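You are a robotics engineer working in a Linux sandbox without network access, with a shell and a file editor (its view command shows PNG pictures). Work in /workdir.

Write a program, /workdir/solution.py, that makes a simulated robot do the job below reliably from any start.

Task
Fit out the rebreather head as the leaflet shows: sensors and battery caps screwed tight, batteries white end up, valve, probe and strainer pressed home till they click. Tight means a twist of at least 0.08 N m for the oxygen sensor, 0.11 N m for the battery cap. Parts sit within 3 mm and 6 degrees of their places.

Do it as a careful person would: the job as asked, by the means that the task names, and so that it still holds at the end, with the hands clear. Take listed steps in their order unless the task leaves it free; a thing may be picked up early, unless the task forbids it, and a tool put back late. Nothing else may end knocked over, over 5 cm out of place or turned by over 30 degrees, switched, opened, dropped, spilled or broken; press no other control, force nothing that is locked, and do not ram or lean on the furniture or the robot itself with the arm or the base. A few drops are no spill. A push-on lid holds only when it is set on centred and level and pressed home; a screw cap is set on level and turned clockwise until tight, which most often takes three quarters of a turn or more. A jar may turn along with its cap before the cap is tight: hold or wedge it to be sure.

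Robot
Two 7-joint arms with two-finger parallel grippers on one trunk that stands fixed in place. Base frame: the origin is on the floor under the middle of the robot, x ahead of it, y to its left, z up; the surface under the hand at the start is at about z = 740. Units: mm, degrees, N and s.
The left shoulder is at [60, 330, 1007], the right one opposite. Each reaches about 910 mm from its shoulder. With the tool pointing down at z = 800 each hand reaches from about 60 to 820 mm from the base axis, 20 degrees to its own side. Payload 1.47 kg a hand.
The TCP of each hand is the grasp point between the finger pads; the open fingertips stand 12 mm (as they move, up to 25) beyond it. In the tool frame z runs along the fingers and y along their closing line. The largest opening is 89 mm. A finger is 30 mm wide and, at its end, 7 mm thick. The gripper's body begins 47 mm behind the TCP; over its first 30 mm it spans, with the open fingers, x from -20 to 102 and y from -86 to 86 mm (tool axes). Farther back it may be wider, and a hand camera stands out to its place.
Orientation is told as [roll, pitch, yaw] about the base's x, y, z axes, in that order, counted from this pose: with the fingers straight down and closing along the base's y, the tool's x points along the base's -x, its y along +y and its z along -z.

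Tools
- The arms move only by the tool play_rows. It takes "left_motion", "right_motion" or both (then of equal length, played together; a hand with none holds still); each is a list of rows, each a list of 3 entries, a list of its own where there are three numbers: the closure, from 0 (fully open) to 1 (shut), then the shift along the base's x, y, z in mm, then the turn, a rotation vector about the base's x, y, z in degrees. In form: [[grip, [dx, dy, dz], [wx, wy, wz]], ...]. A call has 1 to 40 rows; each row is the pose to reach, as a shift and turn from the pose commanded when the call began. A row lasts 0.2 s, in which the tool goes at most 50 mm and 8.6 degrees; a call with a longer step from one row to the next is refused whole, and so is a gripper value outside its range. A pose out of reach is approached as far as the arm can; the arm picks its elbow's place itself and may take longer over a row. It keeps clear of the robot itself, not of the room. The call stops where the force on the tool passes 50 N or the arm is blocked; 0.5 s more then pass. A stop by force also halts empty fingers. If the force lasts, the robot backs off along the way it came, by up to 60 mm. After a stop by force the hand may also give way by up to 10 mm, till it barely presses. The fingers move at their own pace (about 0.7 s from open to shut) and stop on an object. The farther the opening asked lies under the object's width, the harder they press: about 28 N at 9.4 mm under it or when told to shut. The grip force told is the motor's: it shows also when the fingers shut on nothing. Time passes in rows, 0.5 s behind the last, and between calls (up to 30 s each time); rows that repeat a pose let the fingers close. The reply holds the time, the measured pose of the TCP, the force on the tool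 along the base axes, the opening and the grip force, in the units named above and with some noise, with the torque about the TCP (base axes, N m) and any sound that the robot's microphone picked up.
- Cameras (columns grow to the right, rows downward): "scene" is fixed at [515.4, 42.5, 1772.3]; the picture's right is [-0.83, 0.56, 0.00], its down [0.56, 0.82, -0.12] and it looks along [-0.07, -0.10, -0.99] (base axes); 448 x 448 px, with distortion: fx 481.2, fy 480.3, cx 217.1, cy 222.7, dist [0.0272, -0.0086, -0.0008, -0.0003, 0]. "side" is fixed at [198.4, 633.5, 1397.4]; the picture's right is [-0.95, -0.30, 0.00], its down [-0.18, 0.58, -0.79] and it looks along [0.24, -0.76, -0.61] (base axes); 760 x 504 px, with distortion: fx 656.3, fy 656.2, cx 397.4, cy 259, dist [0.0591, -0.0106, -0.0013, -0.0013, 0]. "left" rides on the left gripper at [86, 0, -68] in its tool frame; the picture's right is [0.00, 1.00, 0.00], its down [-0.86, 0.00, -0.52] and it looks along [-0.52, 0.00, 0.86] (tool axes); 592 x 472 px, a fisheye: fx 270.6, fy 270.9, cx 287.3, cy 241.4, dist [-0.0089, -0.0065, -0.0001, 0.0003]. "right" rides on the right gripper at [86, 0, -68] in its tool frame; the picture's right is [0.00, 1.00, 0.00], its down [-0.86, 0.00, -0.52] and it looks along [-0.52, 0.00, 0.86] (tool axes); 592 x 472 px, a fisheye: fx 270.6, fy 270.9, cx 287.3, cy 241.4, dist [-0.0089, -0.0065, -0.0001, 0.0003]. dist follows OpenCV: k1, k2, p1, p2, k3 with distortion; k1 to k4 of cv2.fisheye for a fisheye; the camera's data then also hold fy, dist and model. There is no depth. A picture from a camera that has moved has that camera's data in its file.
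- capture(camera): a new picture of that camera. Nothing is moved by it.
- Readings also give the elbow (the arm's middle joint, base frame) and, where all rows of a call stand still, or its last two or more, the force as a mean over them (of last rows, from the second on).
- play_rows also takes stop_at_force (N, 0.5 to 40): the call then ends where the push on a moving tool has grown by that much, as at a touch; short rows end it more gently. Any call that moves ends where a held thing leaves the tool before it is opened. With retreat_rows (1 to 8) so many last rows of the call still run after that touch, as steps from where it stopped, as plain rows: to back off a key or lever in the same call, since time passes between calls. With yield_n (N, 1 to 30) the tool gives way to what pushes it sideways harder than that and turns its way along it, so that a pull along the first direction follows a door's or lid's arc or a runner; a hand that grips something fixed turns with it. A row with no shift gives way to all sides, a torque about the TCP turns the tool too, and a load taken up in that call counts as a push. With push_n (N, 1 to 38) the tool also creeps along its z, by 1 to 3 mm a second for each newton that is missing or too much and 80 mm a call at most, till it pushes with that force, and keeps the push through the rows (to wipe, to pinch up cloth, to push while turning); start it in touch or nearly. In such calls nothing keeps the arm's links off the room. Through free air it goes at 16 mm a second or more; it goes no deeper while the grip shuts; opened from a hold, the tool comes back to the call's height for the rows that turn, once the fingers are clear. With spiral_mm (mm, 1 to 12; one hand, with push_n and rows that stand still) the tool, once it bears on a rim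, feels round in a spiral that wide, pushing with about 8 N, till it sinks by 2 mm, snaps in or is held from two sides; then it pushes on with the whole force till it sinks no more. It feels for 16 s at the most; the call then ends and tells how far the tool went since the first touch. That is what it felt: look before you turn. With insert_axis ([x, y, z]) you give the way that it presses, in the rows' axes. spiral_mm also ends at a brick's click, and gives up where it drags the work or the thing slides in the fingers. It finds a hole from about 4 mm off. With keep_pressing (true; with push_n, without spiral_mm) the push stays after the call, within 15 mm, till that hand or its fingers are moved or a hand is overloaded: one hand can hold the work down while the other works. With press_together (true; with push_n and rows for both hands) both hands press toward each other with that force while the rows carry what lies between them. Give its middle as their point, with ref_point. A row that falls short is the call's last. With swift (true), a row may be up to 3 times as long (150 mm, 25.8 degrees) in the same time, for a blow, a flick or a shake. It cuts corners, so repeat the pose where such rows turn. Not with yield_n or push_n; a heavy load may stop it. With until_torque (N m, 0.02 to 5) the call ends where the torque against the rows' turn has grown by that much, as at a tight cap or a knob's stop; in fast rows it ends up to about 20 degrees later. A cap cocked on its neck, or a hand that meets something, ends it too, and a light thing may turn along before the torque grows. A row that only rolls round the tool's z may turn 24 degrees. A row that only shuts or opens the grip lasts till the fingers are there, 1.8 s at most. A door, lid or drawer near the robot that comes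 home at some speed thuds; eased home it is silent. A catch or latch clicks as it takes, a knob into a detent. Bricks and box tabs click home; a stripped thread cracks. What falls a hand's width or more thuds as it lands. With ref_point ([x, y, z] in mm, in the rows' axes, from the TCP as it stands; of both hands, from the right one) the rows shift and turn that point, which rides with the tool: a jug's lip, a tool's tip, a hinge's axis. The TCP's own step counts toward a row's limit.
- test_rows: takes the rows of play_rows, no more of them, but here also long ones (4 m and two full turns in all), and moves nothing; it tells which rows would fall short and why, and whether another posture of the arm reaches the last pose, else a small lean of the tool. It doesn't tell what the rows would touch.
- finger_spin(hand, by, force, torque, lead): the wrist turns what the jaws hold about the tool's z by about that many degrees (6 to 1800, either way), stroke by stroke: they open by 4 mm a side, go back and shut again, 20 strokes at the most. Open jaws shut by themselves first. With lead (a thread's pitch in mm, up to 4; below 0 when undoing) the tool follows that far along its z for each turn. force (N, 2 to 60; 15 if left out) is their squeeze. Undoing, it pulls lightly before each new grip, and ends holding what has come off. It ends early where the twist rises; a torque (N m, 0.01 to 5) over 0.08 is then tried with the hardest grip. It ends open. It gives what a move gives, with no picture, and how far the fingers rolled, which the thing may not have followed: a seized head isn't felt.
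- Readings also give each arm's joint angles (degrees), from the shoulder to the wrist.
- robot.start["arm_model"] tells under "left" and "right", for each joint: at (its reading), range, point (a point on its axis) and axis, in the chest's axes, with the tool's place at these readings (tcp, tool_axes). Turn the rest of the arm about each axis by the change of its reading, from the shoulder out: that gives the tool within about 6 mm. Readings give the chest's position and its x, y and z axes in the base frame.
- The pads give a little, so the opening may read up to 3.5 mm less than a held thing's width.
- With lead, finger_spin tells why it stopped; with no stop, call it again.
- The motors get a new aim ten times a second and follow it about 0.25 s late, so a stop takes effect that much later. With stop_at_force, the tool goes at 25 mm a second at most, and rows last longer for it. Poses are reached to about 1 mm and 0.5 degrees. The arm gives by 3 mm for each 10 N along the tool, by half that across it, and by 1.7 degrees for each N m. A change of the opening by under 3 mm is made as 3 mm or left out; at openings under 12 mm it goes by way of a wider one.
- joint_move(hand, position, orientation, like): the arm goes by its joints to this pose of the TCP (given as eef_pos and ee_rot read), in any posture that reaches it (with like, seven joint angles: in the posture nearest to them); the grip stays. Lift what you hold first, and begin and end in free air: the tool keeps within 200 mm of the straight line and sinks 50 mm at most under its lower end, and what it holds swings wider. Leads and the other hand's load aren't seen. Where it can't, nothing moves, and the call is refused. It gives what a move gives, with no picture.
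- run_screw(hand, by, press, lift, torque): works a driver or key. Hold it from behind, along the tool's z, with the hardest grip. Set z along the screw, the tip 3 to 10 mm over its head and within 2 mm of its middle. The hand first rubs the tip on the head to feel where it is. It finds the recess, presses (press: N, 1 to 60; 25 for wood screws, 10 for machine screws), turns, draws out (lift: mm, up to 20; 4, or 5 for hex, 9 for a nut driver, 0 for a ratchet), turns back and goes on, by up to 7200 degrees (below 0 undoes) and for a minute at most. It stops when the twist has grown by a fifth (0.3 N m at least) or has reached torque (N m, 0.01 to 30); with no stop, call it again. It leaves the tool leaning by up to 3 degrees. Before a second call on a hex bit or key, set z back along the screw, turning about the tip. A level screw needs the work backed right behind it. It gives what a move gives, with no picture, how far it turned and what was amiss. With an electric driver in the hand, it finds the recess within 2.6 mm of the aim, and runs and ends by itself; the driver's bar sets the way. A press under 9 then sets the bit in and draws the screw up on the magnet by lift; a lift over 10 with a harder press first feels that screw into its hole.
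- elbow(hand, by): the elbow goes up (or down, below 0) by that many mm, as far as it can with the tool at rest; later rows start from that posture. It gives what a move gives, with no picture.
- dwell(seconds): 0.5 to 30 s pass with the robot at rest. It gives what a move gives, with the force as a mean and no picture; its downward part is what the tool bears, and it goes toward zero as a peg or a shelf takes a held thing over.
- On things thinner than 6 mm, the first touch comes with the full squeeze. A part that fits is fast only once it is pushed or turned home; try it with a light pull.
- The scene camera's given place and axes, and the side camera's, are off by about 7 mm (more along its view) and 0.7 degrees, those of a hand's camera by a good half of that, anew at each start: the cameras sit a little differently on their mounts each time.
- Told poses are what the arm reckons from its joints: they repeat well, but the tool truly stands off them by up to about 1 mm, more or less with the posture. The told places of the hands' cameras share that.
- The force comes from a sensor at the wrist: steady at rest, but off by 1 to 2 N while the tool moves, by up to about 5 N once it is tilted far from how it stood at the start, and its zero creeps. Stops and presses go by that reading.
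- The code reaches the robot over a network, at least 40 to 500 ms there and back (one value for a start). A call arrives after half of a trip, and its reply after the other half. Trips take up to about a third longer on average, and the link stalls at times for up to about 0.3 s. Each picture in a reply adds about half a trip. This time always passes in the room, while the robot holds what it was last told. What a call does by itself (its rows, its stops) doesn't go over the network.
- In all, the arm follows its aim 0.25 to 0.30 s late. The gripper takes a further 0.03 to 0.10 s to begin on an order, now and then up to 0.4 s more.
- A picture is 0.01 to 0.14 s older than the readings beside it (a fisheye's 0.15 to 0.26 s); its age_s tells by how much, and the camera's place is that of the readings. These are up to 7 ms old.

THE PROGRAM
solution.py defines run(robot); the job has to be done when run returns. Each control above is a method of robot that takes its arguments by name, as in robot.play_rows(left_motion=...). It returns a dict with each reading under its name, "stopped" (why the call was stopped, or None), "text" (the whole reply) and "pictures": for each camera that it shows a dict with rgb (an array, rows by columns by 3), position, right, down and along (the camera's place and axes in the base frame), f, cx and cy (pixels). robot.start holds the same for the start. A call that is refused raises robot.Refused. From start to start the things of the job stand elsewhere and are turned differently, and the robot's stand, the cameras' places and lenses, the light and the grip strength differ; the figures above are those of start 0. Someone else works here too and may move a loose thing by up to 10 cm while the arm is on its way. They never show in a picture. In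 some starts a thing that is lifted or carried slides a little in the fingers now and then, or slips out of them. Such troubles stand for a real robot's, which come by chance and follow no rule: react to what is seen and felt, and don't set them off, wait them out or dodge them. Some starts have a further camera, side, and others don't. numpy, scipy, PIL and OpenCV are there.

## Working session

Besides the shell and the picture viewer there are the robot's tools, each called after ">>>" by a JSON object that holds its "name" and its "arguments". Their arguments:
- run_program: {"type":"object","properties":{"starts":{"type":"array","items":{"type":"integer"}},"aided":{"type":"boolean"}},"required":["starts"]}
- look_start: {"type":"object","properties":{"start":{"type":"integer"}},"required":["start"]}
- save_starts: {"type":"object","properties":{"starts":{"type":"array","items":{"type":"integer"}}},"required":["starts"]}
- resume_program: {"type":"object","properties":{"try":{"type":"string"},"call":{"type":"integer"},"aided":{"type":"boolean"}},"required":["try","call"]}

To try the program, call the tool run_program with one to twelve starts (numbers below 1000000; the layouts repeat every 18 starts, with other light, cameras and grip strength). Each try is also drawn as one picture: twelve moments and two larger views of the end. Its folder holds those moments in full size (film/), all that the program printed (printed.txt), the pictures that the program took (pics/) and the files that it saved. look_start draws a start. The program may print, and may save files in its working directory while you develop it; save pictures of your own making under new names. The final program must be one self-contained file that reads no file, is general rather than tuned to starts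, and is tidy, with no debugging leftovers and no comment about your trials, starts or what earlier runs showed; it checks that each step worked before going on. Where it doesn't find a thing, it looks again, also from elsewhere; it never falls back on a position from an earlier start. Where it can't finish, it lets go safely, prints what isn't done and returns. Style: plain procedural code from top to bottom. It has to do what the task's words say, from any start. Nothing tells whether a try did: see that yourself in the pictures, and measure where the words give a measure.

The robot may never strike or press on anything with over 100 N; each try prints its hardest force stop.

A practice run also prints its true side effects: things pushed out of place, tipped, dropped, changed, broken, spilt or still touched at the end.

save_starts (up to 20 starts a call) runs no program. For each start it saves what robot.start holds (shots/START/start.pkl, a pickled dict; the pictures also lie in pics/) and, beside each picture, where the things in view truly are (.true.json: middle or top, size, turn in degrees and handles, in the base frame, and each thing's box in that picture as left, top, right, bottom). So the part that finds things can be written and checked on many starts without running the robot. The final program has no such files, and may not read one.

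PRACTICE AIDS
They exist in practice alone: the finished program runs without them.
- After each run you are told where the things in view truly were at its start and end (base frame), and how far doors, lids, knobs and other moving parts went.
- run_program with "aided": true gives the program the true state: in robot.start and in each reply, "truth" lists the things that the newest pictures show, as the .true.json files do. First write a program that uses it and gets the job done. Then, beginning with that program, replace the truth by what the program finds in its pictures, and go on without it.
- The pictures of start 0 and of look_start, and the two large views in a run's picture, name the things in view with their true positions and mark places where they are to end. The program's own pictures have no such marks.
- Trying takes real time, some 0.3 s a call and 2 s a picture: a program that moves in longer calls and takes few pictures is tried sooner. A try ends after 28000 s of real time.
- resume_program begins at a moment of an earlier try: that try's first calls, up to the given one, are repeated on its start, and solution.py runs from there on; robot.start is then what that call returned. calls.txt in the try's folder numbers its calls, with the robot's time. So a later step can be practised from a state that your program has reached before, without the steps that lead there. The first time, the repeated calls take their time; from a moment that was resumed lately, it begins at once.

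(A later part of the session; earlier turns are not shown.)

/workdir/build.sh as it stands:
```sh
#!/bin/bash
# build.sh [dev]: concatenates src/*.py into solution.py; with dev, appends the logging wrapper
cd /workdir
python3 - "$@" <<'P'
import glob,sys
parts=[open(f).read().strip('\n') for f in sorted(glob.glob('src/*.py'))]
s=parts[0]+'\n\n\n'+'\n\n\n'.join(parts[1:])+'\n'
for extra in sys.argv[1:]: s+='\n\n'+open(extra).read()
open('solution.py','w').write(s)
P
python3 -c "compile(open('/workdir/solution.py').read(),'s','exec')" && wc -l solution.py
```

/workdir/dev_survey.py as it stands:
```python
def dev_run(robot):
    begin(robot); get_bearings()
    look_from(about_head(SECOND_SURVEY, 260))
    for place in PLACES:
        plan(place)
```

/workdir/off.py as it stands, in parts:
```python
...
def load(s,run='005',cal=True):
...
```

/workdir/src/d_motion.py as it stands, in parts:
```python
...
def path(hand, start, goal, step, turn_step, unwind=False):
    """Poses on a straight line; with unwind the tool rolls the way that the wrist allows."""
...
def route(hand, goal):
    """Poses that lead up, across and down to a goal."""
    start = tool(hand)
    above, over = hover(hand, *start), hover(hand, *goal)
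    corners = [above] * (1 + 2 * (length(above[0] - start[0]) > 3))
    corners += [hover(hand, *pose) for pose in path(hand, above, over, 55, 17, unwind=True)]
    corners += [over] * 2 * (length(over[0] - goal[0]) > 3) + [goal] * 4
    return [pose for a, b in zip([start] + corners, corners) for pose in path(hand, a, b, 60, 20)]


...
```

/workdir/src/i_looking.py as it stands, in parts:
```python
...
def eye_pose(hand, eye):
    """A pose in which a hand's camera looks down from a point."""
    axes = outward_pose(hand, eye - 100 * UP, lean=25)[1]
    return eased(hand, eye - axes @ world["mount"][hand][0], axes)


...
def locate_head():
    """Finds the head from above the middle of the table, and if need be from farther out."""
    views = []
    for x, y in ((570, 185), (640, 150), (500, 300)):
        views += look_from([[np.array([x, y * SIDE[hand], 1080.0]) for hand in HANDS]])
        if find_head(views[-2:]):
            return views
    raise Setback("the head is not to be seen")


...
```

```bash
cd /workdir && sed -i 's/corners += \[over\] \* 2 \* (length(over\[0\] - goal\[0\]) > 3) + \[goal\] \* 4/corners += [over] * (2 if length(over[0] - goal[0]) > 3 else 0) + [goal] * 4/; s/corners = \[above\] \* (1 + 2 \* (length(above\[0\] - start\[0\]) > 3))/corners = [above] * (3 if length(above[0] - start[0]) > 3 else 1)/' src/d_motion.py && cat > mock.py <<'EOF'
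"""kinematic mock: checks rows, tracks poses"""
import pickle,numpy as np
from scipy.spatial.transform import Rotation as Ro
D=np.diag([-1.,1,-1])
class Mock:
    class Refused(Exception): pass
    def __init__(s,n):
        s.start=pickle.load(open(f'/workdir/shots/{n}/start.pkl','rb')); s.r={k:v for k,v in s.start.items() if k not in('pictures','arm_model')}; s.r['text']=''
        s.P={h:np.array(s.r[h+'_eef_pos']) for h in('left','right')}; s.R={h:Ro.from_euler('xyz',s.r[h+'_ee_rot'],degrees=True).as_matrix()@D for h in s.P}
        s.hook=None; s.G=None
    def reply(s):
        s.r=dict(s.r)
        for h in s.P:
            s.r[h+'_eef_pos']=s.P[h].round(2).tolist(); s.r[h+'_ee_rot']=Ro.from_matrix(s.R[h]@D).as_euler('xyz',degrees=True).round(2).tolist()
            j=list(s.r[h+'_joint angles']); j[2]=0; j[6]=float(s.G['joint_senses'](h)[1]*s.G['arm_strain'](h,s.P[h],s.R[h])[1]); s.r[h+'_joint angles']=j
        return s.r
    def play_rows(s,**k):
        s.r['stopped']=None; s.r['text']=''; f=3 if k.get('swift') else 1
        for h in s.P:
            rows=k.get(h+'_motion')
            if not rows: continue
            assert 1<=len(rows)<=40
            p0,R0=s.P[h],s.R[h]
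            for g,d,w in rows:
                p=p0+d; R=Ro.from_rotvec(w,degrees=True).as_matrix()@R0
                assert np.linalg.norm(p-s.P[h])<=50*f and np.degrees(Ro.from_matrix(R@s.R[h].T).magnitude())<=8.6*f,(p-s.P[h],np.degrees(Ro.from_matrix(R@s.R[h].T).magnitude()))
                s.P[h],s.R[h]=p,R; s.r[h+'_gripper_width']=88.8*(1-g)
                if s.hook and s.hook(s,h,k): break
        s.r['time']+=0.7+0.2*len(k.get('left_motion') or k.get('right_motion'))
        return s.reply()
    def capture(s,camera): return dict(s.r,pictures=s.start['pictures'])
    def dwell(s,seconds): return s.reply()
    def finger_spin(s,**k): s.r['stopped']='the twist at the wrist rose to the torque asked for'; s.r['time']+=85; return s.reply()
    def joint_move(s,**k): raise s.Refused()
    def elbow(s,**k): return s.reply()
EOF
./build.sh devwrap.py dev_survey.py && mkdir -p /tmp/m_start0 && cd /tmp/m_start0 && python3 - <<'EOF'
import sys; sys.path.insert(0,'/workdir')
from mock import Mock
G={}; exec(compile(open('/workdir/solution.py').read(),'solution.py','exec'),G)
r=Mock(0); r.G=G
import numpy as np
def fh(v): G['world']['head']=np.array([530,-30,740,0.]); return True
G['find_head']=fh
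c=G['calibrate']
def cal(h,v): c(h,v); fh(0); G['world']['calibration'][h][:]=0; return 1
G['calibrate']=cal
G['run'](r)
EOF
cut -c1-220 log.txt | tail -70
```

```text
1812 solution.py
   4.1   look r #1
   7.0   . play_r r 11 {'swift': True} [389.8, -440.2, 997.2] [0.0, 0.0, 161.56] F [0.0, 0.0, 0.0] w 88.8 ('J', [82, -29, 0, 116, -21, 84, 0], array([361.,  -0.,  75.]))   
  10.9   . play_r l 16 {'swift': True} [530.0, -30.0, 920.0] [0.0, 0.0, 7.57] F [0.0, 0.0, 0.0] w 50.0 ('J', [61, -26, 0, 116, -10, 88, -135], array([ 540., -135.,   67.]))   
  10.9   look l #2
  13.8   . play_r l 11 {'swift': True} [530.0, -30.0, 920.0] [0.0, 0.0, 97.58] F [0.0, 0.0, 0.0] w 50.0 ('J', [61, -26, 0, 116, -10, 88, -45], array([540., -45.,  67.]))   
  13.8   look l #3
  16.7   . play_r l 11 {'swift': True} [530.0, -30.0, 920.0] [0.0, 0.0, -172.42] F [0.0, 0.0, 0.0] w 50.0 ('J', [61, -26, 0, 116, -10, 88, 45], array([540.,  45.,  67.]))   
  16.7   look l #4
  19.6   . play_r l 11 {'swift': True} [530.0, -30.0, 920.0] [0.0, 0.0, -82.43] F [0.0, 0.0, 0.0] w 50.0 ('J', [61, -26, 0, 116, -10, 88, 135], array([540., 135.,  67.]))   
  19.6   look l #5
  19.6   < calibrate cpu 0.3 (np.float64(0.13), [-2.19, -0.11, 13.88, -0.69, -1.58, -1.23], 'head [528.4 -28.6 738.5   1.6] true ')
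  23.3   . play_r l 15 {'swift': True} [389.8, 439.8, 997.2] [0.0, 0.0, -161.56] F [0.0, 0.0, 0.0] w 88.8 ('J', [61, -26, 0, 116, -10, 88, 0], array([361.,   0.,  75.]))   
  26.8   . play_r r 14 {'swift': True} [530.0, -30.0, 920.0] [0.0, 0.0, 77.56] F [0.0, 0.0, 0.0] w 50.0 ('J', [82, -29, 0, 116, -21, 84, 135], array([ 508., -135.,   64.]))   
  26.8   look r #6
  29.7   . play_r r 11 {'swift': True} [530.0, -30.0, 920.0] [0.0, 0.0, 167.55] F [0.0, 0.0, 0.0] w 50.0 ('J', [82, -29, 0, 116, -21, 84, 45], array([508., -45.,  64.]))   
  29.7   look r #7
  32.6   . play_r r 11 {'swift': True} [530.0, -30.0, 920.0] [0.0, 0.0, -102.44] F [0.0, 0.0, 0.0] w 50.0 ('J', [82, -29, 0, 116, -21, 84, -45], array([508.,  45.,  64.]))   
  32.6   look r #8
  35.5   . play_r r 11 {'swift': True} [530.0, -30.0, 920.0] [0.0, 0.0, -12.44] F [0.0, 0.0, 0.0] w 50.0 ('J', [82, -29, 0, 116, -21, 84, -135], array([508., 135.,  64.]))   
  35.5   look r #9
  35.5   < calibrate cpu 0.5 (np.float64(0.13), [6.51, 5.5, 14.16, -1.39, -2.11, -1.73], 'head [526.8 -34.4 738.9   2.4] true ')
  39.4   . play_r r 16 {'swift': True} [389.8, -440.2, 997.2] [0.0, 0.0, 161.56] F [0.0, 0.0, 0.0] w 88.8 ('J', [82, -29, 0, 116, -21, 84, 0], array([361.,  -0.,  75.]))   
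  42.3   . play_r l 11 {'swift': True} [397.8, 126.46, 961.64] [0.0, 25.0, 148.85] F [0.0, 0.0, 0.0] w 88.8 ('J', [61, -26, 0, 116, -10, 88, 0], array([265.,  -0.,  37.]))   
  42.3   . play_r r 11 {'swift': True} [394.7, -180.06, 961.15] [0.0, 25.0, -155.88] F [0.0, 0.0, 0.0] w 88.8 ('J', [82, -29, 0, 116, -21, 84, 0], array([242.,  -0.,  39.]))   
  42.3   look l #10
  42.3   look r #11
  44.6   . play_r l 8 {'swift': True} [543.4, 157.56, 961.64] [0.0, 25.0, 160.3] F [0.0, 0.0, 0.0] w 88.8 ('J', [61, -26, 0, 116, -10, 88, 0], array([370.,  -0.,  33.]))   
  44.6   . play_r r 8 {'swift': True} [541.83, -211.62, 961.14] [0.0, 25.0, -166.21] F [0.0, 0.0, 0.0] w 88.8 ('J', [82, -29, 0, 116, -21, 84, 0], array([354.,  -0.,  32.]))   
  44.6   look l #12
  44.6   look r #13
  47.1   . play_r l 9 {'swift': True} [460.28, 313.0, 961.64] [0.0, 25.0, 177.48] F [0.0, 0.0, 0.0] w 88.8 ('J', [61, -26, 0, 116, -10, 88, 0], array([270.,  -0.,  36.]))   
  47.1   . play_r r 9 {'swift': True} [460.67, -365.44, 961.15] [0.0, 25.0, 174.95] F [0.0, 0.0, 0.0] w 88.8 ('J', [82, -29, 0, 116, -21, 84, 0], array([272.,  -0.,  36.]))   
  47.1   look l #14
  47.1   look r #15
  47.1   < find_board cpu 1.6 [556.8  47.4 740.    4.3]
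  47.1   < find_board cpu 1.8 [535.8  44.2 740.    5.7]
  47.1   < find_leaflet cpu 3.0 [766.3 179.8 740.    0.7]
  47.1   < find_loose_parts cpu 21.9 
            strainer c[ 735.2 -410.   777.6] a[0.82, 0.33, 0.46] e0.40 c0.95 -
            battery c[ 810.8 -336.5  766.4] a[0.53, -0.36, -0.77] e0.27 c0.75 -
  49.8  . play_r l 10 {'swift': True} [320.96, 130.92, 901.64] [0.0, 25.0, 142.57] F [0.0, 0.0, 0.0] w 88.8 ('J', [61, -26, 0, 116, -10, 88, 0], array([177.,  -0.,  31.]))   
  49.8  . play_r r 10 {'swift': True} [316.8, -184.26, 901.15] [0.0, 25.0, -150.45] F [0.0, 0.0, 0.0] w 88.8 ('J', [82, -29, 0, 116, -21, 84, 0], array([149.,  -0.,  37.]))   
  49.8  look l #16
  49.8  look r #17
  52.1  . play_r l 8 {'swift': True} [331.2, 279.95, 901.64] [0.0, 25.0, 169.42] F [0.0, 0.0, 0.0] w 88.8 ('J', [61, -26, 0, 116, -10, 88, 0], array([134.,  -0.,  43.]))   
  52.1  . play_r r 8 {'swift': True} [330.45, -329.83, 901.15] [0.0, 25.0, -179.96] F [0.0, 0.0, 0.0] w 88.8 ('J', [82, -29, 0, 116, -21, 84, 0], array([130.,  -0.,  45.]))   
  52.1  look l #18
  52.1  look r #19
  54.8  . play_r l 10 {'swift': True} [570.32, 303.46, 901.64] [0.0, 25.0, 176.96] F [0.0, 0.0, 0.0] w 88.8 ('J', [61, -26, 0, 116, -10, 88, 0], array([349.,  -0.,  22.]))   
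  54.8  . play_r r 10 {'swift': True} [570.54, -357.17, 901.15] [0.0, 25.0, 176.95] F [0.0, 0.0, 0.0] w 88.8 ('J', [82, -29, 0, 116, -21, 84, 0], array([349.,  -0.,  22.]))   
  54.8  look l #20
  54.8  look r #21
  57.3  . play_r l 9 {'swift': True} [505.62, 112.62, 901.65] [0.0, 25.0, 153.93] F [0.0, 0.0, 0.0] w 88.8 ('J', [61, -26, 0, 116, -10, 88, 0], array([334.,  -0.,  22.]))   
  57.3  . play_r r 9 {'swift': True} [503.43, -166.91, 901.14] [0.0, 25.0, -159.81] F [0.0, 0.0, 0.0] w 88.8 ('J', [82, -29, 0, 116, -21, 84, 0], array([311.,  -0.,  22.]))   
  57.3  look l #22
  57.3  look r #23
  57.3  < plan cpu 0.3 (inf, '')
  57.3  < plan cpu 0.2 (inf, '')
  57.3  < plan cpu 0.2 (inf, '')
  57.3  < plan cpu 0.1 (inf, '')
  57.3  < plan cpu 0.2 (inf, '')
  57.3  < plan cpu 0.2 (inf, '')
  57.3  < plan cpu 0.3 (np.float64(5.6), ('right', array([ 810.8, -336.5,  766.4]), 'hold p[ 0.  0. 79.] pitch 0.0 roll 0.0 e-1.00'))
  57.3  < plan cpu 0.3 (np.float64(5.6), ('right', array([ 810.8, -336.5,  766.4]), 'hold p[ 0.  0. 79.] pitch 0.0 roll 0.0 e-1.00'))
  57.3  < plan cpu 0.2 (inf, '')
  57.3  < plan cpu 0.2 (inf, '')
  57.3  < plan cpu 0.2 (inf, '')
  57.3  < plan cpu 0.2 (inf, '')
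  57.3  < plan cpu 0.4 (np.float64(4.5), ('right', array([ 735.2, -410. ,  777.6]), 'hold p[ 0.   0.  30.1] pitch 0.0 roll 0.0 e-1.00'))
  57.3  END {}
```

```bash
cd /workdir && sed -i 's/axes = outward_pose(hand, eye - 100 \* UP, lean=25)\[1\]/axes = outward_pose(hand, eye - 85 * UP, lean=12)[1]/; s/for x, y in ((570, 185), (640, 150), (500, 300)):/for x, y in ((620, 185), (700, 150), (540, 300)):/' src/i_looking.py && sed -i 's/^SURVEY = .*/SURVEY = [(-50, 130), (110, 170), (20, 340)]/; s/^SECOND_SURVEY = .*/SECOND_SURVEY = [(-100, 150), (-80, 320), (150, 330), (40, 120)]/' src/b_data.py && ./build.sh devwrap.py dev_survey.py
```

```text
1812 solution.py
```

>>> {"name": "run_program", "arguments": {"starts": [0,1,2,3,4,5,6,7,8], "aided": true}}

```text
start 0: the program ran to its end; ended at 97 s after 47 calls; force stops 0; side effects: none; picture: runs/009_start0/film.png
truly, at the start (base frame, mm): sensor contact bar middle [490.0, 165.0, 769.0], turned -90.0 degrees; battery middle [468.0, -179.0, 783.0], turned 85.0 degrees; battery middle [368.0, -49.0, 783.0], turned 29.0 degrees; centre tube middle [539.0, 209.0, 791.0], turned -173.0 degrees; water trap sleeve middle [562.0, 106.0, 769.0], turned 156.0 degrees; oxygen sensor middle [412.0, -73.0, 766.0], turned 74.0 degrees; oxygen sensor middle [630.0, 127.0, 766.0], turned 125.0 degrees; oxygen sensor middle [374.0, 206.0, 765.0], turned 92.0 degrees; battery cap middle [543.0, -176.0, 765.0], turned -81.0 degrees; battery cap middle [383.0, -145.0, 765.0], turned -54.0 degrees; solenoid valve middle [519.0, -232.0, 764.0], turned -31.0 degrees; temperature probe middle [556.0, -224.0, 759.0], turned -19.0 degrees; strainer cap middle [615.0, -298.0, 759.0], turned 79.0 degrees; rebreather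 head middle [530.0, -30.0, 797.0], turned -90.0 degrees; rebreather job board middle [505.0, -30.0, 754.0], turned -90.0 degrees; rebreather head leaflet middle [776.0, -103.0, 873.0], turned -87.0 degrees
truly, at the end (base frame, mm): sensor contact bar middle [490.0, 165.0, 769.0], turned -90.0 degrees; battery middle [468.0, -179.0, 783.0], turned 85.0 degrees; battery middle [368.0, -49.0, 783.0], turned 29.0 degrees; centre tube middle [539.0, 209.0, 791.0], turned -173.0 degrees; water trap sleeve middle [562.0, 106.0, 769.0], turned 156.0 degrees; oxygen sensor middle [412.0, -73.0, 766.0], turned 74.0 degrees; oxygen sensor middle [630.0, 127.0, 766.0], turned 125.0 degrees; oxygen sensor middle [374.0, 206.0, 765.0], turned 92.0 degrees; battery cap middle [543.0, -176.0, 765.0], turned -81.0 degrees; battery cap middle [383.0, -145.0, 765.0], turned -54.0 degrees; solenoid valve middle [519.0, -232.0, 764.0], turned -31.0 degrees; temperature probe middle [556.0, -224.0, 759.0], turned -19.0 degrees; strainer cap middle [615.0, -298.0, 759.0], turned 79.0 degrees; rebreather head middle [530.0, -30.0, 797.0], turned -90.0 degrees; rebreather job board middle [505.0, -30.0, 754.0], turned -90.0 degrees; rebreather head leaflet middle [776.0, -103.0, 873.0], turned -87.0 degrees

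start 1: the program ran to its end; ended at 103 s after 47 calls; force stops 0; side effects: none; picture: runs/009_start1/film.png
truly, at the start (base frame, mm): sensor contact bar middle [540.0, 215.0, 769.0], turned -90.0 degrees; battery middle [660.0, -139.0, 783.0], turned -142.0 degrees; battery middle [465.0, -304.0, 749.0], turned -1.0 degrees; centre tube middle [673.0, 375.0, 758.0], turned -178.0 degrees; water trap sleeve middle [620.0, 175.0, 769.0], turned 90.0 degrees; oxygen sensor middle [418.0, 261.0, 765.0], turned -94.0 degrees; oxygen sensor middle [424.0, 173.0, 766.0], turned 2.0 degrees; oxygen sensor middle [417.0, 52.0, 765.0], turned -78.0 degrees; battery cap middle [421.0, -124.0, 765.0], turned -145.0 degrees; battery cap middle [569.0, -209.0, 765.0], turned -73.0 degrees; solenoid valve middle [597.0, -114.0, 763.0], turned 18.0 degrees; temperature probe middle [675.0, -228.0, 758.0], turned -62.0 degrees; strainer cap middle [407.0, -268.0, 754.0], turned 126.0 degrees; rebreather head middle [580.0, 20.0, 797.0], turned -90.0 degrees; rebreather job board middle [555.0, 20.0, 754.0], turned -90.0 degrees
truly, at the end (base frame, mm): sensor contact bar middle [540.0, 215.0, 769.0], turned -90.0 degrees; battery middle [660.0, -139.0, 783.0], turned -142.0 degrees; battery middle [465.0, -304.0, 749.0], turned -1.0 degrees; centre tube middle [673.0, 375.0, 758.0], turned -178.0 degrees; water trap sleeve middle [620.0, 175.0, 769.0], turned 90.0 degrees; oxygen sensor middle [418.0, 261.0, 765.0], turned -94.0 degrees; oxygen sensor middle [424.0, 173.0, 766.0], turned 2.0 degrees; oxygen sensor middle [417.0, 52.0, 765.0], turned -78.0 degrees; battery cap middle [421.0, -124.0, 765.0], turned -145.0 degrees; battery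 cap middle [569.0, -209.0, 765.0], turned -73.0 degrees; solenoid valve middle [597.0, -114.0, 763.0], turned 18.0 degrees; temperature probe middle [675.0, -228.0, 758.0], turned -62.0 degrees; strainer cap middle [407.0, -268.0, 754.0], turned 126.0 degrees; rebreather head middle [580.0, 20.0, 797.0], turned -90.0 degrees; rebreather job board middle [555.0, 20.0, 754.0], turned -90.0 degrees; rebreather head leaflet middle [843.0, 23.0, 873.0], turned -87.0 degrees

start 2: the program ran to its end; ended at 92 s after 43 calls; force stops 0; side effects: none; picture: runs/009_start2/film.png
truly, at the start (base frame, mm): sensor contact bar middle [590.0, 65.0, 769.0], turned -90.0 degrees; battery middle [432.0, -263.0, 749.0], turned -85.0 degrees; battery middle [562.0, -289.0, 783.0], turned 21.0 degrees; centre tube middle [819.0, 112.0, 758.0], turned -92.0 degrees; water trap sleeve middle [674.0, 108.0, 769.0], turned 75.0 degrees; oxygen sensor middle [506.0, 146.0, 765.0], turned 119.0 degrees; oxygen sensor middle [485.0, 53.0, 766.0], turned -23.0 degrees; oxygen sensor middle [487.0, -55.0, 766.0], turned -73.0 degrees; battery cap middle [577.0, -344.0, 765.0], turned -77.0 degrees; battery cap middle [678.0, -289.0, 765.0], turned -147.0 degrees; solenoid valve middle [559.0, -393.0, 764.0], turned -82.0 degrees; temperature probe middle [513.0, -215.0, 758.0], turned 60.0 degrees; strainer cap middle [459.0, -350.0, 757.0], turned -32.0 degrees; rebreather head middle [630.0, -130.0, 797.0], turned -90.0 degrees; rebreather job board middle [605.0, -130.0, 754.0], turned -90.0 degrees
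truly, at the end (base frame, mm): sensor contact bar middle [590.0, 65.0, 769.0], turned -90.0 degrees; battery middle [432.0, -263.0, 749.0], turned -85.0 degrees; battery middle [562.0, -289.0, 783.0], turned 21.0 degrees; centre tube middle [819.0, 112.0, 758.0], turned -92.0 degrees; water trap sleeve middle [674.0, 108.0, 769.0], turned 75.0 degrees; oxygen sensor middle [506.0, 146.0, 765.0], turned 119.0 degrees; oxygen sensor middle [485.0, 53.0, 766.0], turned -23.0 degrees; oxygen sensor middle [487.0, -55.0, 766.0], turned -73.0 degrees; battery cap middle [577.0, -344.0, 765.0], turned -77.0 degrees; battery cap middle [678.0, -289.0, 765.0], turned -147.0 degrees; solenoid valve middle [559.0, -393.0, 764.0], turned -82.0 degrees; temperature probe middle [513.0, -215.0, 758.0], turned 60.0 degrees; strainer cap middle [459.0, -350.0, 757.0], turned -32.0 degrees; rebreather head middle [630.0, -130.0, 797.0], turned -90.0 degrees; rebreather job board middle [605.0, -130.0, 754.0], turned -90.0 degrees; rebreather head leaflet middle [896.0, -135.0, 873.0], turned -88.0 degrees

start 3: the program ran to its end; ended at 100 s after 47 calls; force stops 0; side effects: none; picture: runs/009_start3/film.png
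truly, at the start (base frame, mm): sensor contact bar middle [540.0, 115.0, 769.0], turned -90.0 degrees; battery middle [611.0, -343.0, 783.0], turned 129.0 degrees; battery middle [378.0, -329.0, 749.0], turned -90.0 degrees; centre tube middle [651.0, 189.0, 791.0], turned 81.0 degrees; water trap sleeve middle [421.0, -150.0, 769.0], turned -152.0 degrees; oxygen sensor middle [600.0, 127.0, 766.0], turned 67.0 degrees; oxygen sensor middle [644.0, 57.0, 766.0], turned -59.0 degrees; oxygen sensor middle [415.0, 171.0, 765.0], turned 74.0 degrees; battery cap middle [395.0, 18.0, 757.0], turned 92.0 degrees; battery cap middle [557.0, -295.0, 765.0], turned -69.0 degrees; solenoid valve middle [442.0, -248.0, 764.0], turned -26.0 degrees; temperature probe middle [584.0, -197.0, 758.0], turned 75.0 degrees; strainer cap middle [675.0, -260.0, 759.0], turned 153.0 degrees; rebreather head middle [580.0, -80.0, 797.0], turned -90.0 degrees; rebreather job board middle [555.0, -80.0, 754.0], turned -90.0 degrees; blue hose middle [703.0, -505.0, 744.0]
truly, at the end (base frame, mm): sensor contact bar middle [540.0, 115.0, 769.0], turned -90.0 degrees; battery middle [611.0, -343.0, 783.0], turned 129.0 degrees; battery middle [378.0, -329.0, 749.0], turned -90.0 degrees; centre tube middle [651.0, 189.0, 791.0], turned 81.0 degrees; water trap sleeve middle [421.0, -150.0, 769.0], turned -152.0 degrees; oxygen sensor middle [600.0, 127.0, 766.0], turned 67.0 degrees; oxygen sensor middle [644.0, 57.0, 766.0], turned -59.0 degrees; oxygen sensor middle [415.0, 171.0, 765.0], turned 74.0 degrees; battery cap middle [395.0, 18.0, 757.0], turned 92.0 degrees; battery cap middle [557.0, -295.0, 765.0], turned -69.0 degrees; solenoid valve middle [442.0, -248.0, 764.0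], turned -26.0 degrees; temperature probe middle [584.0, -197.0, 758.0], turned 75.0 degrees; strainer cap middle [675.0, -260.0, 759.0], turned 153.0 degrees; rebreather head middle [580.0, -80.0, 797.0], turned -90.0 degrees; rebreather job board middle [555.0, -80.0, 754.0], turned -90.0 degrees; rebreather head leaflet middle [849.0, -80.0, 873.0], turned -84.0 degrees

start 4: the program ran to its end; ended at 93 s after 43 calls; force stops 0; side effects: none; picture: runs/009_start4/film.png
truly, at the start (base frame, mm): sensor contact bar middle [590.0, 215.0, 769.0], turned -90.0 degrees; battery middle [475.0, -180.0, 783.0], turned -141.0 degrees; battery middle [671.0, -209.0, 783.0], turned -124.0 degrees; centre tube middle [699.0, 149.0, 791.0], turned -91.0 degrees; water trap sleeve middle [484.0, 70.0, 769.0], turned -75.0 degrees; oxygen sensor middle [476.0, -21.0, 766.0], turned 36.0 degrees; oxygen sensor middle [552.0, 248.0, 766.0], turned -25.0 degrees; oxygen sensor middle [473.0, 261.0, 765.0], turned 29.0 degrees; battery cap middle [477.0, 153.0, 765.0], turned -77.0 degrees; battery cap middle [620.0, -194.0, 765.0], turned -63.0 degrees; solenoid valve middle [622.0, -103.0, 764.0], turned 126.0 degrees; temperature probe middle [409.0, -150.0, 748.0], turned -172.0 degrees; strainer cap middle [548.0, -247.0, 759.0], turned 73.0 degrees; rebreather head middle [630.0, 20.0, 797.0], turned -90.0 degrees; rebreather job board middle [605.0, 20.0, 754.0], turned -90.0 degrees
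truly, at the end (base frame, mm): sensor contact bar middle [590.0, 215.0, 769.0], turned -90.0 degrees; battery middle [475.0, -180.0, 783.0], turned -141.0 degrees; battery middle [671.0, -209.0, 783.0], turned -124.0 degrees; centre tube middle [699.0, 149.0, 791.0], turned -91.0 degrees; water trap sleeve middle [484.0, 70.0, 769.0], turned -75.0 degrees; oxygen sensor middle [476.0, -21.0, 766.0], turned 36.0 degrees; oxygen sensor middle [552.0, 248.0, 766.0], turned -25.0 degrees; oxygen sensor middle [473.0, 261.0, 765.0], turned 29.0 degrees; battery cap middle [477.0, 153.0, 765.0], turned -77.0 degrees; battery cap middle [620.0, -194.0, 765.0], turned -63.0 degrees; solenoid valve middle [622.0, -103.0, 764.0], turned 126.0 degrees; temperature probe middle [409.0, -150.0, 748.0], turned -172.0 degrees; strainer cap middle [548.0, -247.0, 759.0], turned 73.0 degrees; rebreather head middle [630.0, 20.0, 797.0], turned -90.0 degrees; rebreather job board middle [605.0, 20.0, 754.0], turned -90.0 degrees; rebreather head leaflet middle [908.0, -5.0, 873.0], turned -76.0 degrees

start 5: the program ran to its end; ended at 99 s after 43 calls; force stops 0; side effects: none; picture: runs/009_start5/film.png
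truly, at the start (base frame, mm): sensor contact bar middle [590.0, 115.0, 769.0], turned -90.0 degrees; battery middle [479.0, -109.0, 783.0], turned 142.0 degrees; battery middle [431.0, -201.0, 749.0], turned 87.0 degrees; centre tube middle [675.0, 160.0, 791.0], turned 90.0 degrees; water trap sleeve middle [701.0, 62.0, 769.0], turned 136.0 degrees; oxygen sensor middle [891.0, 175.0, 755.0], turned 178.0 degrees; oxygen sensor middle [475.0, 115.0, 766.0], turned 0.0 degrees; oxygen sensor middle [506.0, -60.0, 766.0], turned 169.0 degrees; battery cap middle [497.0, -1.0, 765.0], turned -96.0 degrees; battery cap middle [656.0, -204.0, 765.0], turned -86.0 degrees; solenoid valve middle [598.0, -232.0, 764.0], turned 81.0 degrees; temperature probe middle [717.0, -258.0, 758.0], turned -45.0 degrees; strainer cap middle [750.0, -363.0, 754.0], turned -127.0 degrees; rebreather head middle [630.0, -80.0, 797.0], turned -90.0 degrees; rebreather job board middle [605.0, -80.0, 754.0], turned -90.0 degrees
truly, at the end (base frame, mm): sensor contact bar middle [590.0, 115.0, 769.0], turned -90.0 degrees; battery middle [479.0, -109.0, 783.0], turned 142.0 degrees; battery middle [431.0, -201.0, 749.0], turned 87.0 degrees; centre tube middle [675.0, 160.0, 791.0], turned 90.0 degrees; water trap sleeve middle [701.0, 62.0, 769.0], turned 136.0 degrees; oxygen sensor middle [891.0, 175.0, 755.0], turned 178.0 degrees; oxygen sensor middle [475.0, 115.0, 766.0], turned 0.0 degrees; oxygen sensor middle [506.0, -60.0, 766.0], turned 169.0 degrees; battery cap middle [497.0, -1.0, 765.0], turned -96.0 degrees; battery cap middle [656.0, -204.0, 765.0], turned -86.0 degrees; solenoid valve middle [598.0, -232.0, 764.0], turned 81.0 degrees; temperature probe middle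 [717.0, -258.0, 758.0], turned -45.0 degrees; strainer cap middle [750.0, -363.0, 754.0], turned -127.0 degrees; rebreather head middle [630.0, -80.0, 797.0], turned -90.0 degrees; rebreather job board middle [605.0, -80.0, 754.0], turned -90.0 degrees; rebreather head leaflet middle [889.0, -91.0, 873.0], turned -82.0 degrees

start 6: the program ran to its end; ended at 93 s after 43 calls; force stops 0; side effects: none; picture: runs/009_start6/film.png
truly, at the start (base frame, mm): sensor contact bar middle [590.0, 65.0, 769.0], turned -90.0 degrees; battery middle [548.0, -443.0, 749.0], turned 0.0 degrees; battery middle [568.0, -314.0, 783.0], turned 54.0 degrees; centre tube middle [726.0, 237.0, 758.0], turned 160.0 degrees; water trap sleeve middle [710.0, 27.0, 769.0], turned 173.0 degrees; oxygen sensor middle [480.0, 151.0, 765.0], turned 23.0 degrees; oxygen sensor middle [474.0, 43.0, 766.0], turned -40.0 degrees; oxygen sensor middle [635.0, -3.0, 766.0], turned -104.0 degrees; battery cap middle [735.0, -399.0, 765.0], turned -112.0 degrees; battery cap middle [468.0, -300.0, 765.0], turned 55.0 degrees; solenoid valve middle [618.0, -370.0, 764.0], turned -134.0 degrees; temperature probe middle [496.0, -92.0, 758.0], turned 25.0 degrees; strainer cap middle [700.0, -276.0, 759.0], turned -55.0 degrees; rebreather head middle [630.0, -130.0, 797.0], turned -90.0 degrees; rebreather job board middle [605.0, -130.0, 754.0], turned -90.0 degrees
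truly, at the end (base frame, mm): sensor contact bar middle [590.0, 65.0, 769.0], turned -90.0 degrees; battery middle [548.0, -443.0, 749.0], turned 0.0 degrees; battery middle [568.0, -314.0, 783.0], turned 54.0 degrees; centre tube middle [726.0, 237.0, 758.0], turned 160.0 degrees; water trap sleeve middle [710.0, 27.0, 769.0], turned 173.0 degrees; oxygen sensor middle [480.0, 151.0, 765.0], turned 23.0 degrees; oxygen sensor middle [474.0, 43.0, 766.0], turned -40.0 degrees; oxygen sensor middle [635.0, -3.0, 766.0], turned -104.0 degrees; battery cap middle [735.0, -399.0, 765.0], turned -112.0 degrees; battery cap middle [468.0, -300.0, 765.0], turned 55.0 degrees; solenoid valve middle [618.0, -370.0, 764.0], turned -134.0 degrees; temperature probe middle [496.0, -92.0, 758.0], turned 25.0 degrees; strainer cap middle [700.0, -276.0, 759.0], turned -55.0 degrees; rebreather head middle [630.0, -130.0, 797.0], turned -90.0 degrees; rebreather job board middle [605.0, -130.0, 754.0], turned -90.0 degrees; rebreather head leaflet middle [895.0, -89.0, 873.0], turned -88.0 degrees

start 7: the program ran to its end; ended at 97 s after 43 calls; force stops 0; side effects: none; picture: runs/009_start7/film.png
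truly, at the start (base frame, mm): sensor contact bar middle [640.0, 165.0, 769.0], turned -90.0 degrees; battery middle [528.0, -236.0, 783.0], turned 69.0 degrees; battery middle [721.0, -252.0, 783.0], turned -17.0 degrees; centre tube middle [706.0, 195.0, 791.0], turned 134.0 degrees; water trap sleeve middle [720.0, 125.0, 769.0], turned 90.0 degrees; oxygen sensor middle [780.0, 224.0, 766.0], turned 0.0 degrees; oxygen sensor middle [521.0, 225.0, 765.0], turned -52.0 degrees; oxygen sensor middle [486.0, -75.0, 755.0], turned -150.0 degrees; battery cap middle [716.0, -151.0, 765.0], turned -84.0 degrees; battery cap middle [672.0, -264.0, 765.0], turned 147.0 degrees; solenoid valve middle [626.0, -167.0, 763.0], turned 69.0 degrees; temperature probe middle [768.0, -285.0, 759.0], turned 79.0 degrees; strainer cap middle [599.0, -239.0, 759.0], turned 70.0 degrees; rebreather head middle [680.0, -30.0, 797.0], turned -90.0 degrees; rebreather job board middle [655.0, -30.0, 754.0], turned -90.0 degrees
truly, at the end (base frame, mm): sensor contact bar middle [640.0, 165.0, 769.0], turned -90.0 degrees; battery middle [528.0, -236.0, 783.0], turned 69.0 degrees; battery middle [721.0, -252.0, 783.0], turned -17.0 degrees; centre tube middle [706.0, 195.0, 791.0], turned 134.0 degrees; water trap sleeve middle [720.0, 125.0, 769.0], turned 90.0 degrees; oxygen sensor middle [780.0, 224.0, 766.0], turned 0.0 degrees; oxygen sensor middle [521.0, 225.0, 765.0], turned -52.0 degrees; oxygen sensor middle [486.0, -75.0, 755.0], turned -150.0 degrees; battery cap middle [716.0, -151.0, 765.0], turned -84.0 degrees; battery cap middle [672.0, -264.0, 765.0], turned 147.0 degrees; solenoid valve middle [626.0, -167.0, 763.0], turned 69.0 degrees; temperature probe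 middle [768.0, -285.0, 759.0], turned 79.0 degrees; strainer cap middle [599.0, -239.0, 759.0], turned 70.0 degrees; rebreather head middle [680.0, -30.0, 797.0], turned -90.0 degrees; rebreather job board middle [655.0, -30.0, 754.0], turned -90.0 degrees; rebreather head leaflet middle [948.0, 22.0, 873.0], turned -97.0 degrees

start 8: the program ran to its end; ended at 110 s after 47 calls; force stops 0; side effects: none; picture: runs/009_start8/film.png
truly, at the start (base frame, mm): sensor contact bar middle [540.0, 165.0, 769.0], turned -90.0 degrees; battery middle [382.0, -41.0, 749.0], turned -90.0 degrees; battery middle [456.0, -73.0, 783.0], turned -146.0 degrees; centre tube middle [445.0, 12.0, 791.0], turned -152.0 degrees; water trap sleeve middle [620.0, 125.0, 769.0], turned 90.0 degrees; oxygen sensor middle [679.0, 209.0, 765.0], turned 110.0 degrees; oxygen sensor middle [470.0, 153.0, 778.0], turned -90.0 degrees; oxygen sensor middle [620.0, 183.0, 766.0], turned -156.0 degrees; battery cap middle [503.0, -219.0, 765.0], turned -137.0 degrees; battery cap middle [438.0, -172.0, 765.0], turned -83.0 degrees; solenoid valve middle [642.0, -300.0, 763.0], turned -167.0 degrees; temperature probe middle [457.0, -127.0, 758.0], turned -112.0 degrees; strainer cap middle [657.0, -221.0, 759.0], turned 93.0 degrees; rebreather head middle [580.0, -30.0, 797.0], turned -90.0 degrees; rebreather job board middle [555.0, -30.0, 754.0], turned -90.0 degrees
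truly, at the end (base frame, mm): sensor contact bar middle [540.0, 165.0, 769.0], turned -90.0 degrees; battery middle [382.0, -41.0, 749.0], turned -90.0 degrees; battery middle [456.0, -73.0, 783.0], turned -146.0 degrees; centre tube middle [445.0, 12.0, 791.0], turned -152.0 degrees; water trap sleeve middle [620.0, 125.0, 769.0], turned 90.0 degrees; oxygen sensor middle [679.0, 209.0, 765.0], turned 110.0 degrees; oxygen sensor middle [470.0, 153.0, 778.0], turned -90.0 degrees; oxygen sensor middle [620.0, 183.0, 766.0], turned -156.0 degrees; battery cap middle [503.0, -219.0, 765.0], turned -137.0 degrees; battery cap middle [438.0, -172.0, 765.0], turned -83.0 degrees; solenoid valve middle [642.0, -300.0, 763.0], turned -167.0 degrees; temperature probe middle [457.0, -127.0, 758.0], turned -112.0 degrees; strainer cap middle [657.0, -221.0, 759.0], turned 93.0 degrees; rebreather head middle [580.0, -30.0, 797.0], turned -90.0 degrees; rebreather job board middle [555.0, -30.0, 754.0], turned -90.0 degrees; rebreather head leaflet middle [839.0, -86.0, 873.0], turned -83.0 degrees
```

```bash
cd /workdir && cut -c1-230 runs/009_start0/log.txt | sed -n 1,60p | grep -v "look "
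```

```text
   0.0  > get_bearings []
   3.9   . play_r l 16 {'swift': True} [551.6, 202.9, 995.2] [-0.3, 12.0, 165.5] F [0.1, 0.0, 0.0] w 88.7 ('J', [32, -2, -17, 118, -1, 52, 1], array([438.,   0.,  57.]))   
   3.9   . play_r r 16 {'swift': True} [551.7, -203.2, 994.7] [-0.1, 11.8, -165.4] F [0.1, -0.2, -0.2] w 88.7 ('J', [55, -3, -40, 118, -2, 52, 2], array([439.,   0.,  57.]))   
   3.9   < find_head cpu 0.8 (np.True_, 'head [530.7 -30.2 740.    0. ] true ([530.0, -30.0, 797.0], -90.0)')
   7.8   . play_r r 11 {'swift': True} [389.5, -439.7, 997.5] [0.0, 0.2, 161.5] F [0.4, 0.1, 0.1] w 88.7 ('J', [33, -36, -42, 135, -24, 74, 22], array([360.,  -0.,  75.]))   
  11.8   . play_r l 15 {'swift': True} [531.1, -30.1, 920.2] [0.4, 0.2, 7.8] F [0.2, 0.0, 0.1] w 49.9 ('J', [36, 26, 2, 90, -1, 65, -134], array([ 543., -135.,   68.]))   
  14.7   . play_r l 11 {'swift': True} [530.8, -30.3, 920.6] [0.1, 0.0, 97.2] F [-0.1, -0.1, 0.0] w 49.9 ('J', [47, 26, -12, 90, 6, 64, -49], array([542., -45.,  67.]))   
  17.6   . play_r l 11 {'swift': True} [530.5, -30.4, 919.3] [-0.1, -0.1, -172.1] F [0.2, 0.0, 0.0] w 49.9 ('J', [59, 28, -27, 90, 14, 65, 37], array([541.,  45.,  67.]))   
  20.6   . play_r l 11 {'swift': True} [530.4, -29.7, 920.3] [-0.3, 0.0, -82.4] F [0.1, -0.1, 0.1] w 49.9 ('J', [70, 32, -42, 89, 23, 68, 121], array([541., 135.,  67.]))   
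  20.6   < calibrate cpu 0.2 (np.float64(0.92), [-3.8, 1.36, -3.77, -0.32, -0.12, 0.05], 'head [530.3 -28.7 740.3   0. ] true ([530.0, -30.0, 797.0], -90.0)')
  24.9   . play_r l 15 {'swift': True} [389.8, 439.6, 996.7] [0.3, -0.2, -161.3] F [0.2, 0.0, 0.0] w 88.7 ('J', [54, -50, -54, 133, -38, 84, 36], array([361.,   0.,  75.]))   
  28.7   . play_r r 14 {'swift': True} [529.8, -28.7, 919.8] [0.0, 0.2, 77.5] F [0.4, -0.4, -0.1] w 49.9 ('J', [48, 20, -18, 100, 7, 61, 131], array([ 509., -135.,   65.]))   
  31.7   . play_r r 11 {'swift': True} [531.1, -28.8, 920.8] [0.2, 0.0, 167.6] F [0.4, -0.1, -0.1] w 49.9 ('J', [37, 19, -5, 100, 2, 61, 44], array([510., -45.,  65.]))   
  34.7   . play_r r 11 {'swift': True} [530.5, -28.5, 919.7] [-0.1, -0.3, -102.4] F [0.3, -0.2, -0.2] w 49.9 ('J', [26, 20, 8, 100, -3, 61, -43], array([510.,  45.,  65.]))   
  37.6   . play_r r 11 {'swift': True} [530.0, -28.9, 921.0] [-0.3, 0.2, -12.2] F [0.5, 0.1, 0.0] w 49.9 ('J', [18, 20, 17, 100, -7, 62, -131], array([510., 135.,  65.]))   
  37.6   < calibrate cpu 0.3 (np.float64(0.9), [5.76, -1.38, -6.72, -0.24, -0.07, -0.47], 'head [530.4 -30.4 740.    0.1] true ([530.0, -30.0, 797.0], -90.0)')
  42.2   . play_r r 16 {'swift': True} [389.8, -440.5, 996.9] [0.4, -0.1, 161.6] F [0.0, 0.0, 0.2] w 88.7 ('J', [-17, -25, -1, 136, -1, 69, 1], array([361.,  -0.,  75.]))   
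  45.0   . play_r l 11 {'swift': True} [419.0, 134.2, 975.8] [-0.2, 12.2, 151.0] F [-0.1, -0.2, 0.0] w 88.7 ('J', [89, -36, -52, 138, -36, 58, 28], array([343.,  -0.,  55.]))   
  45.0   . play_r r 11 {'swift': True} [414.7, -185.9, 975.3] [-0.2, 12.0, -158.1] F [0.1, 0.3, -0.2] w 88.7 ('J', [6, -27, 15, 144, 10, 51, -8], array([322.,  -0.,  56.]))   
  47.6   . play_r l 8 {'swift': True} [573.1, 162.5, 975.4] [-0.2, 11.9, 161.8] F [0.2, -0.2, 0.0] w 88.7 ('J', [125, -21, -100, 112, -27, 54, 18], array([458.,   0.,  54.]))   
  47.6   . play_r r 8 {'swift': True} [572.0, -215.6, 974.0] [0.2, 12.0, -167.3] F [0.3, -0.3, 0.2] w 88.7 ('J', [-2, 2, 15, 117, -1, 49, 1], array([443.,  -0.,  54.]))   
  47.6   > reset_posture ['left']
  48.4    . play_r l 1  [573.1, 162.5, 975.3] [-0.2, 11.9, 161.7] F [0.1, -0.2, 0.0] w 88.7    
  49.4    . play_r l 2  [573.6, 162.7, 1019.7] [-0.2, 11.9, 161.8] F [0.1, -0.2, 0.0] w 88.7    
  52.2    . joint_ l 0 {'position': [573.4704096524349, 162.40295632086932, 1020.3170110861996], 'orientation': [9.796108418907631e-13, 11.999999999999979, 161.8631901510386], 'like': [18.04084625813712, 20.0, 0.0, 80.0, 0.0, 80.0
  53.9   . play_r l 6 {'swift': True} [573.6, 163.1, 975.1] [-0.1, 12.0, 162.2] F [0.2, -0.3, 0.0] w 88.7 ('J', [16, 5, 2, 114, 0, 50, 0], array([458.,   0.,  54.]))   
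  56.6   . play_r l 9 {'swift': True} [479.9, 312.7, 975.6] [0.2, 12.0, 177.6] F [0.2, 0.0, -0.1] w 88.7 ('J', [8, -18, -5, 138, -2, 49, 2], array([353.,  -0.,  54.]))   
  56.6   . play_r r 9 {'swift': True} [479.7, -363.9, 974.7] [-0.1, 12.2, 175.4] F [0.4, 0.1, -0.1] w 88.7 ('J', [-10, -18, 5, 138, 2, 48, -2], array([352.,   0.,  54.]))   
  56.6   < find_board cpu 1.7 [503.5 -29.9 740.    0. ]
  56.6   < find_board cpu 1.6 [502.8 -29.5 740.    0. ]
  56.6   < find_leaflet cpu 3.2 [ 676.4 -105.3  740.     2.5]
  56.6   < find_loose_parts cpu 34.3 
            bar c[490.6 165.8 765.3] a[-0.06, 0.07, 1.0] e0.68 c0.73 err [ 0.6  0.8 -3.7] tilt 5.6/0
            sleeve c[562.  106.8 769.4] a[0.0, -0.04, 1.0] e0.80 c0.94 err [-0.   0.8  0.4] tilt 2.2/0
            cap c[ 383.4 -144.5  765.2] a[-0.01, -0.01, 1.0] e0.71 c0.86 err [0.4 0.5 0.2] tilt 1.0/0
            cap c[ 544.2 -177.2  764.5] a[-0.09, 0.18, 0.98] e0.59 c0.95 err [ 1.2 -1.2 -0.5] tilt 11.7/0
            probe c[ 556.1 -223.8  758.3] a[0.31, 0.94, 0.1] e0.77 c0.79 err [ 0.1  0.2 -0.7] tilt 84.0/90
            sensor c[629.4 127.8 764.6] a[0.83, 0.56, 0.01] e0.69 c0.76 err [-0.6  0.8 -1.4] tilt 89.3/90
            sensor c[413.2 -72.5 767. ] a[-0.95, 0.3, 0.04] e0.55 c0.76 err [1.2 0.5 1. ] tilt 87.9/90
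            strainer c[ 614.7 -298.   760.7] a[-0.01, -0.02, 1.0] e0.95 c0.99 err [-0.3 -0.   1.7] tilt 1.1/0
            battery c[ 468.6 -178.   783.9] a[-0.0, 0.04, 1.0] e0.76 c0.77 err [0.6 1.  0.9] tilt 2.2/0
            battery c[ 621.6 -300.9  775.8] a[0.62, -0.08, 0.78] e0.36 c0.92 err [ 153.6 -121.9   -7.2] tilt 38.7/0
            valve c[ 519.4 -232.4  762.9] a[-0.52, -0.85, -0.01] e0.81 c0.81 err [ 0.4 -0.4 -1.1] tilt 90.5/90
            tube c[486.4 -57.  813.7] a[0.95, -0.28, -0.11] e0.25 c0.88 err [ -52.6 -266.    22.7] tilt 96.4/0
```

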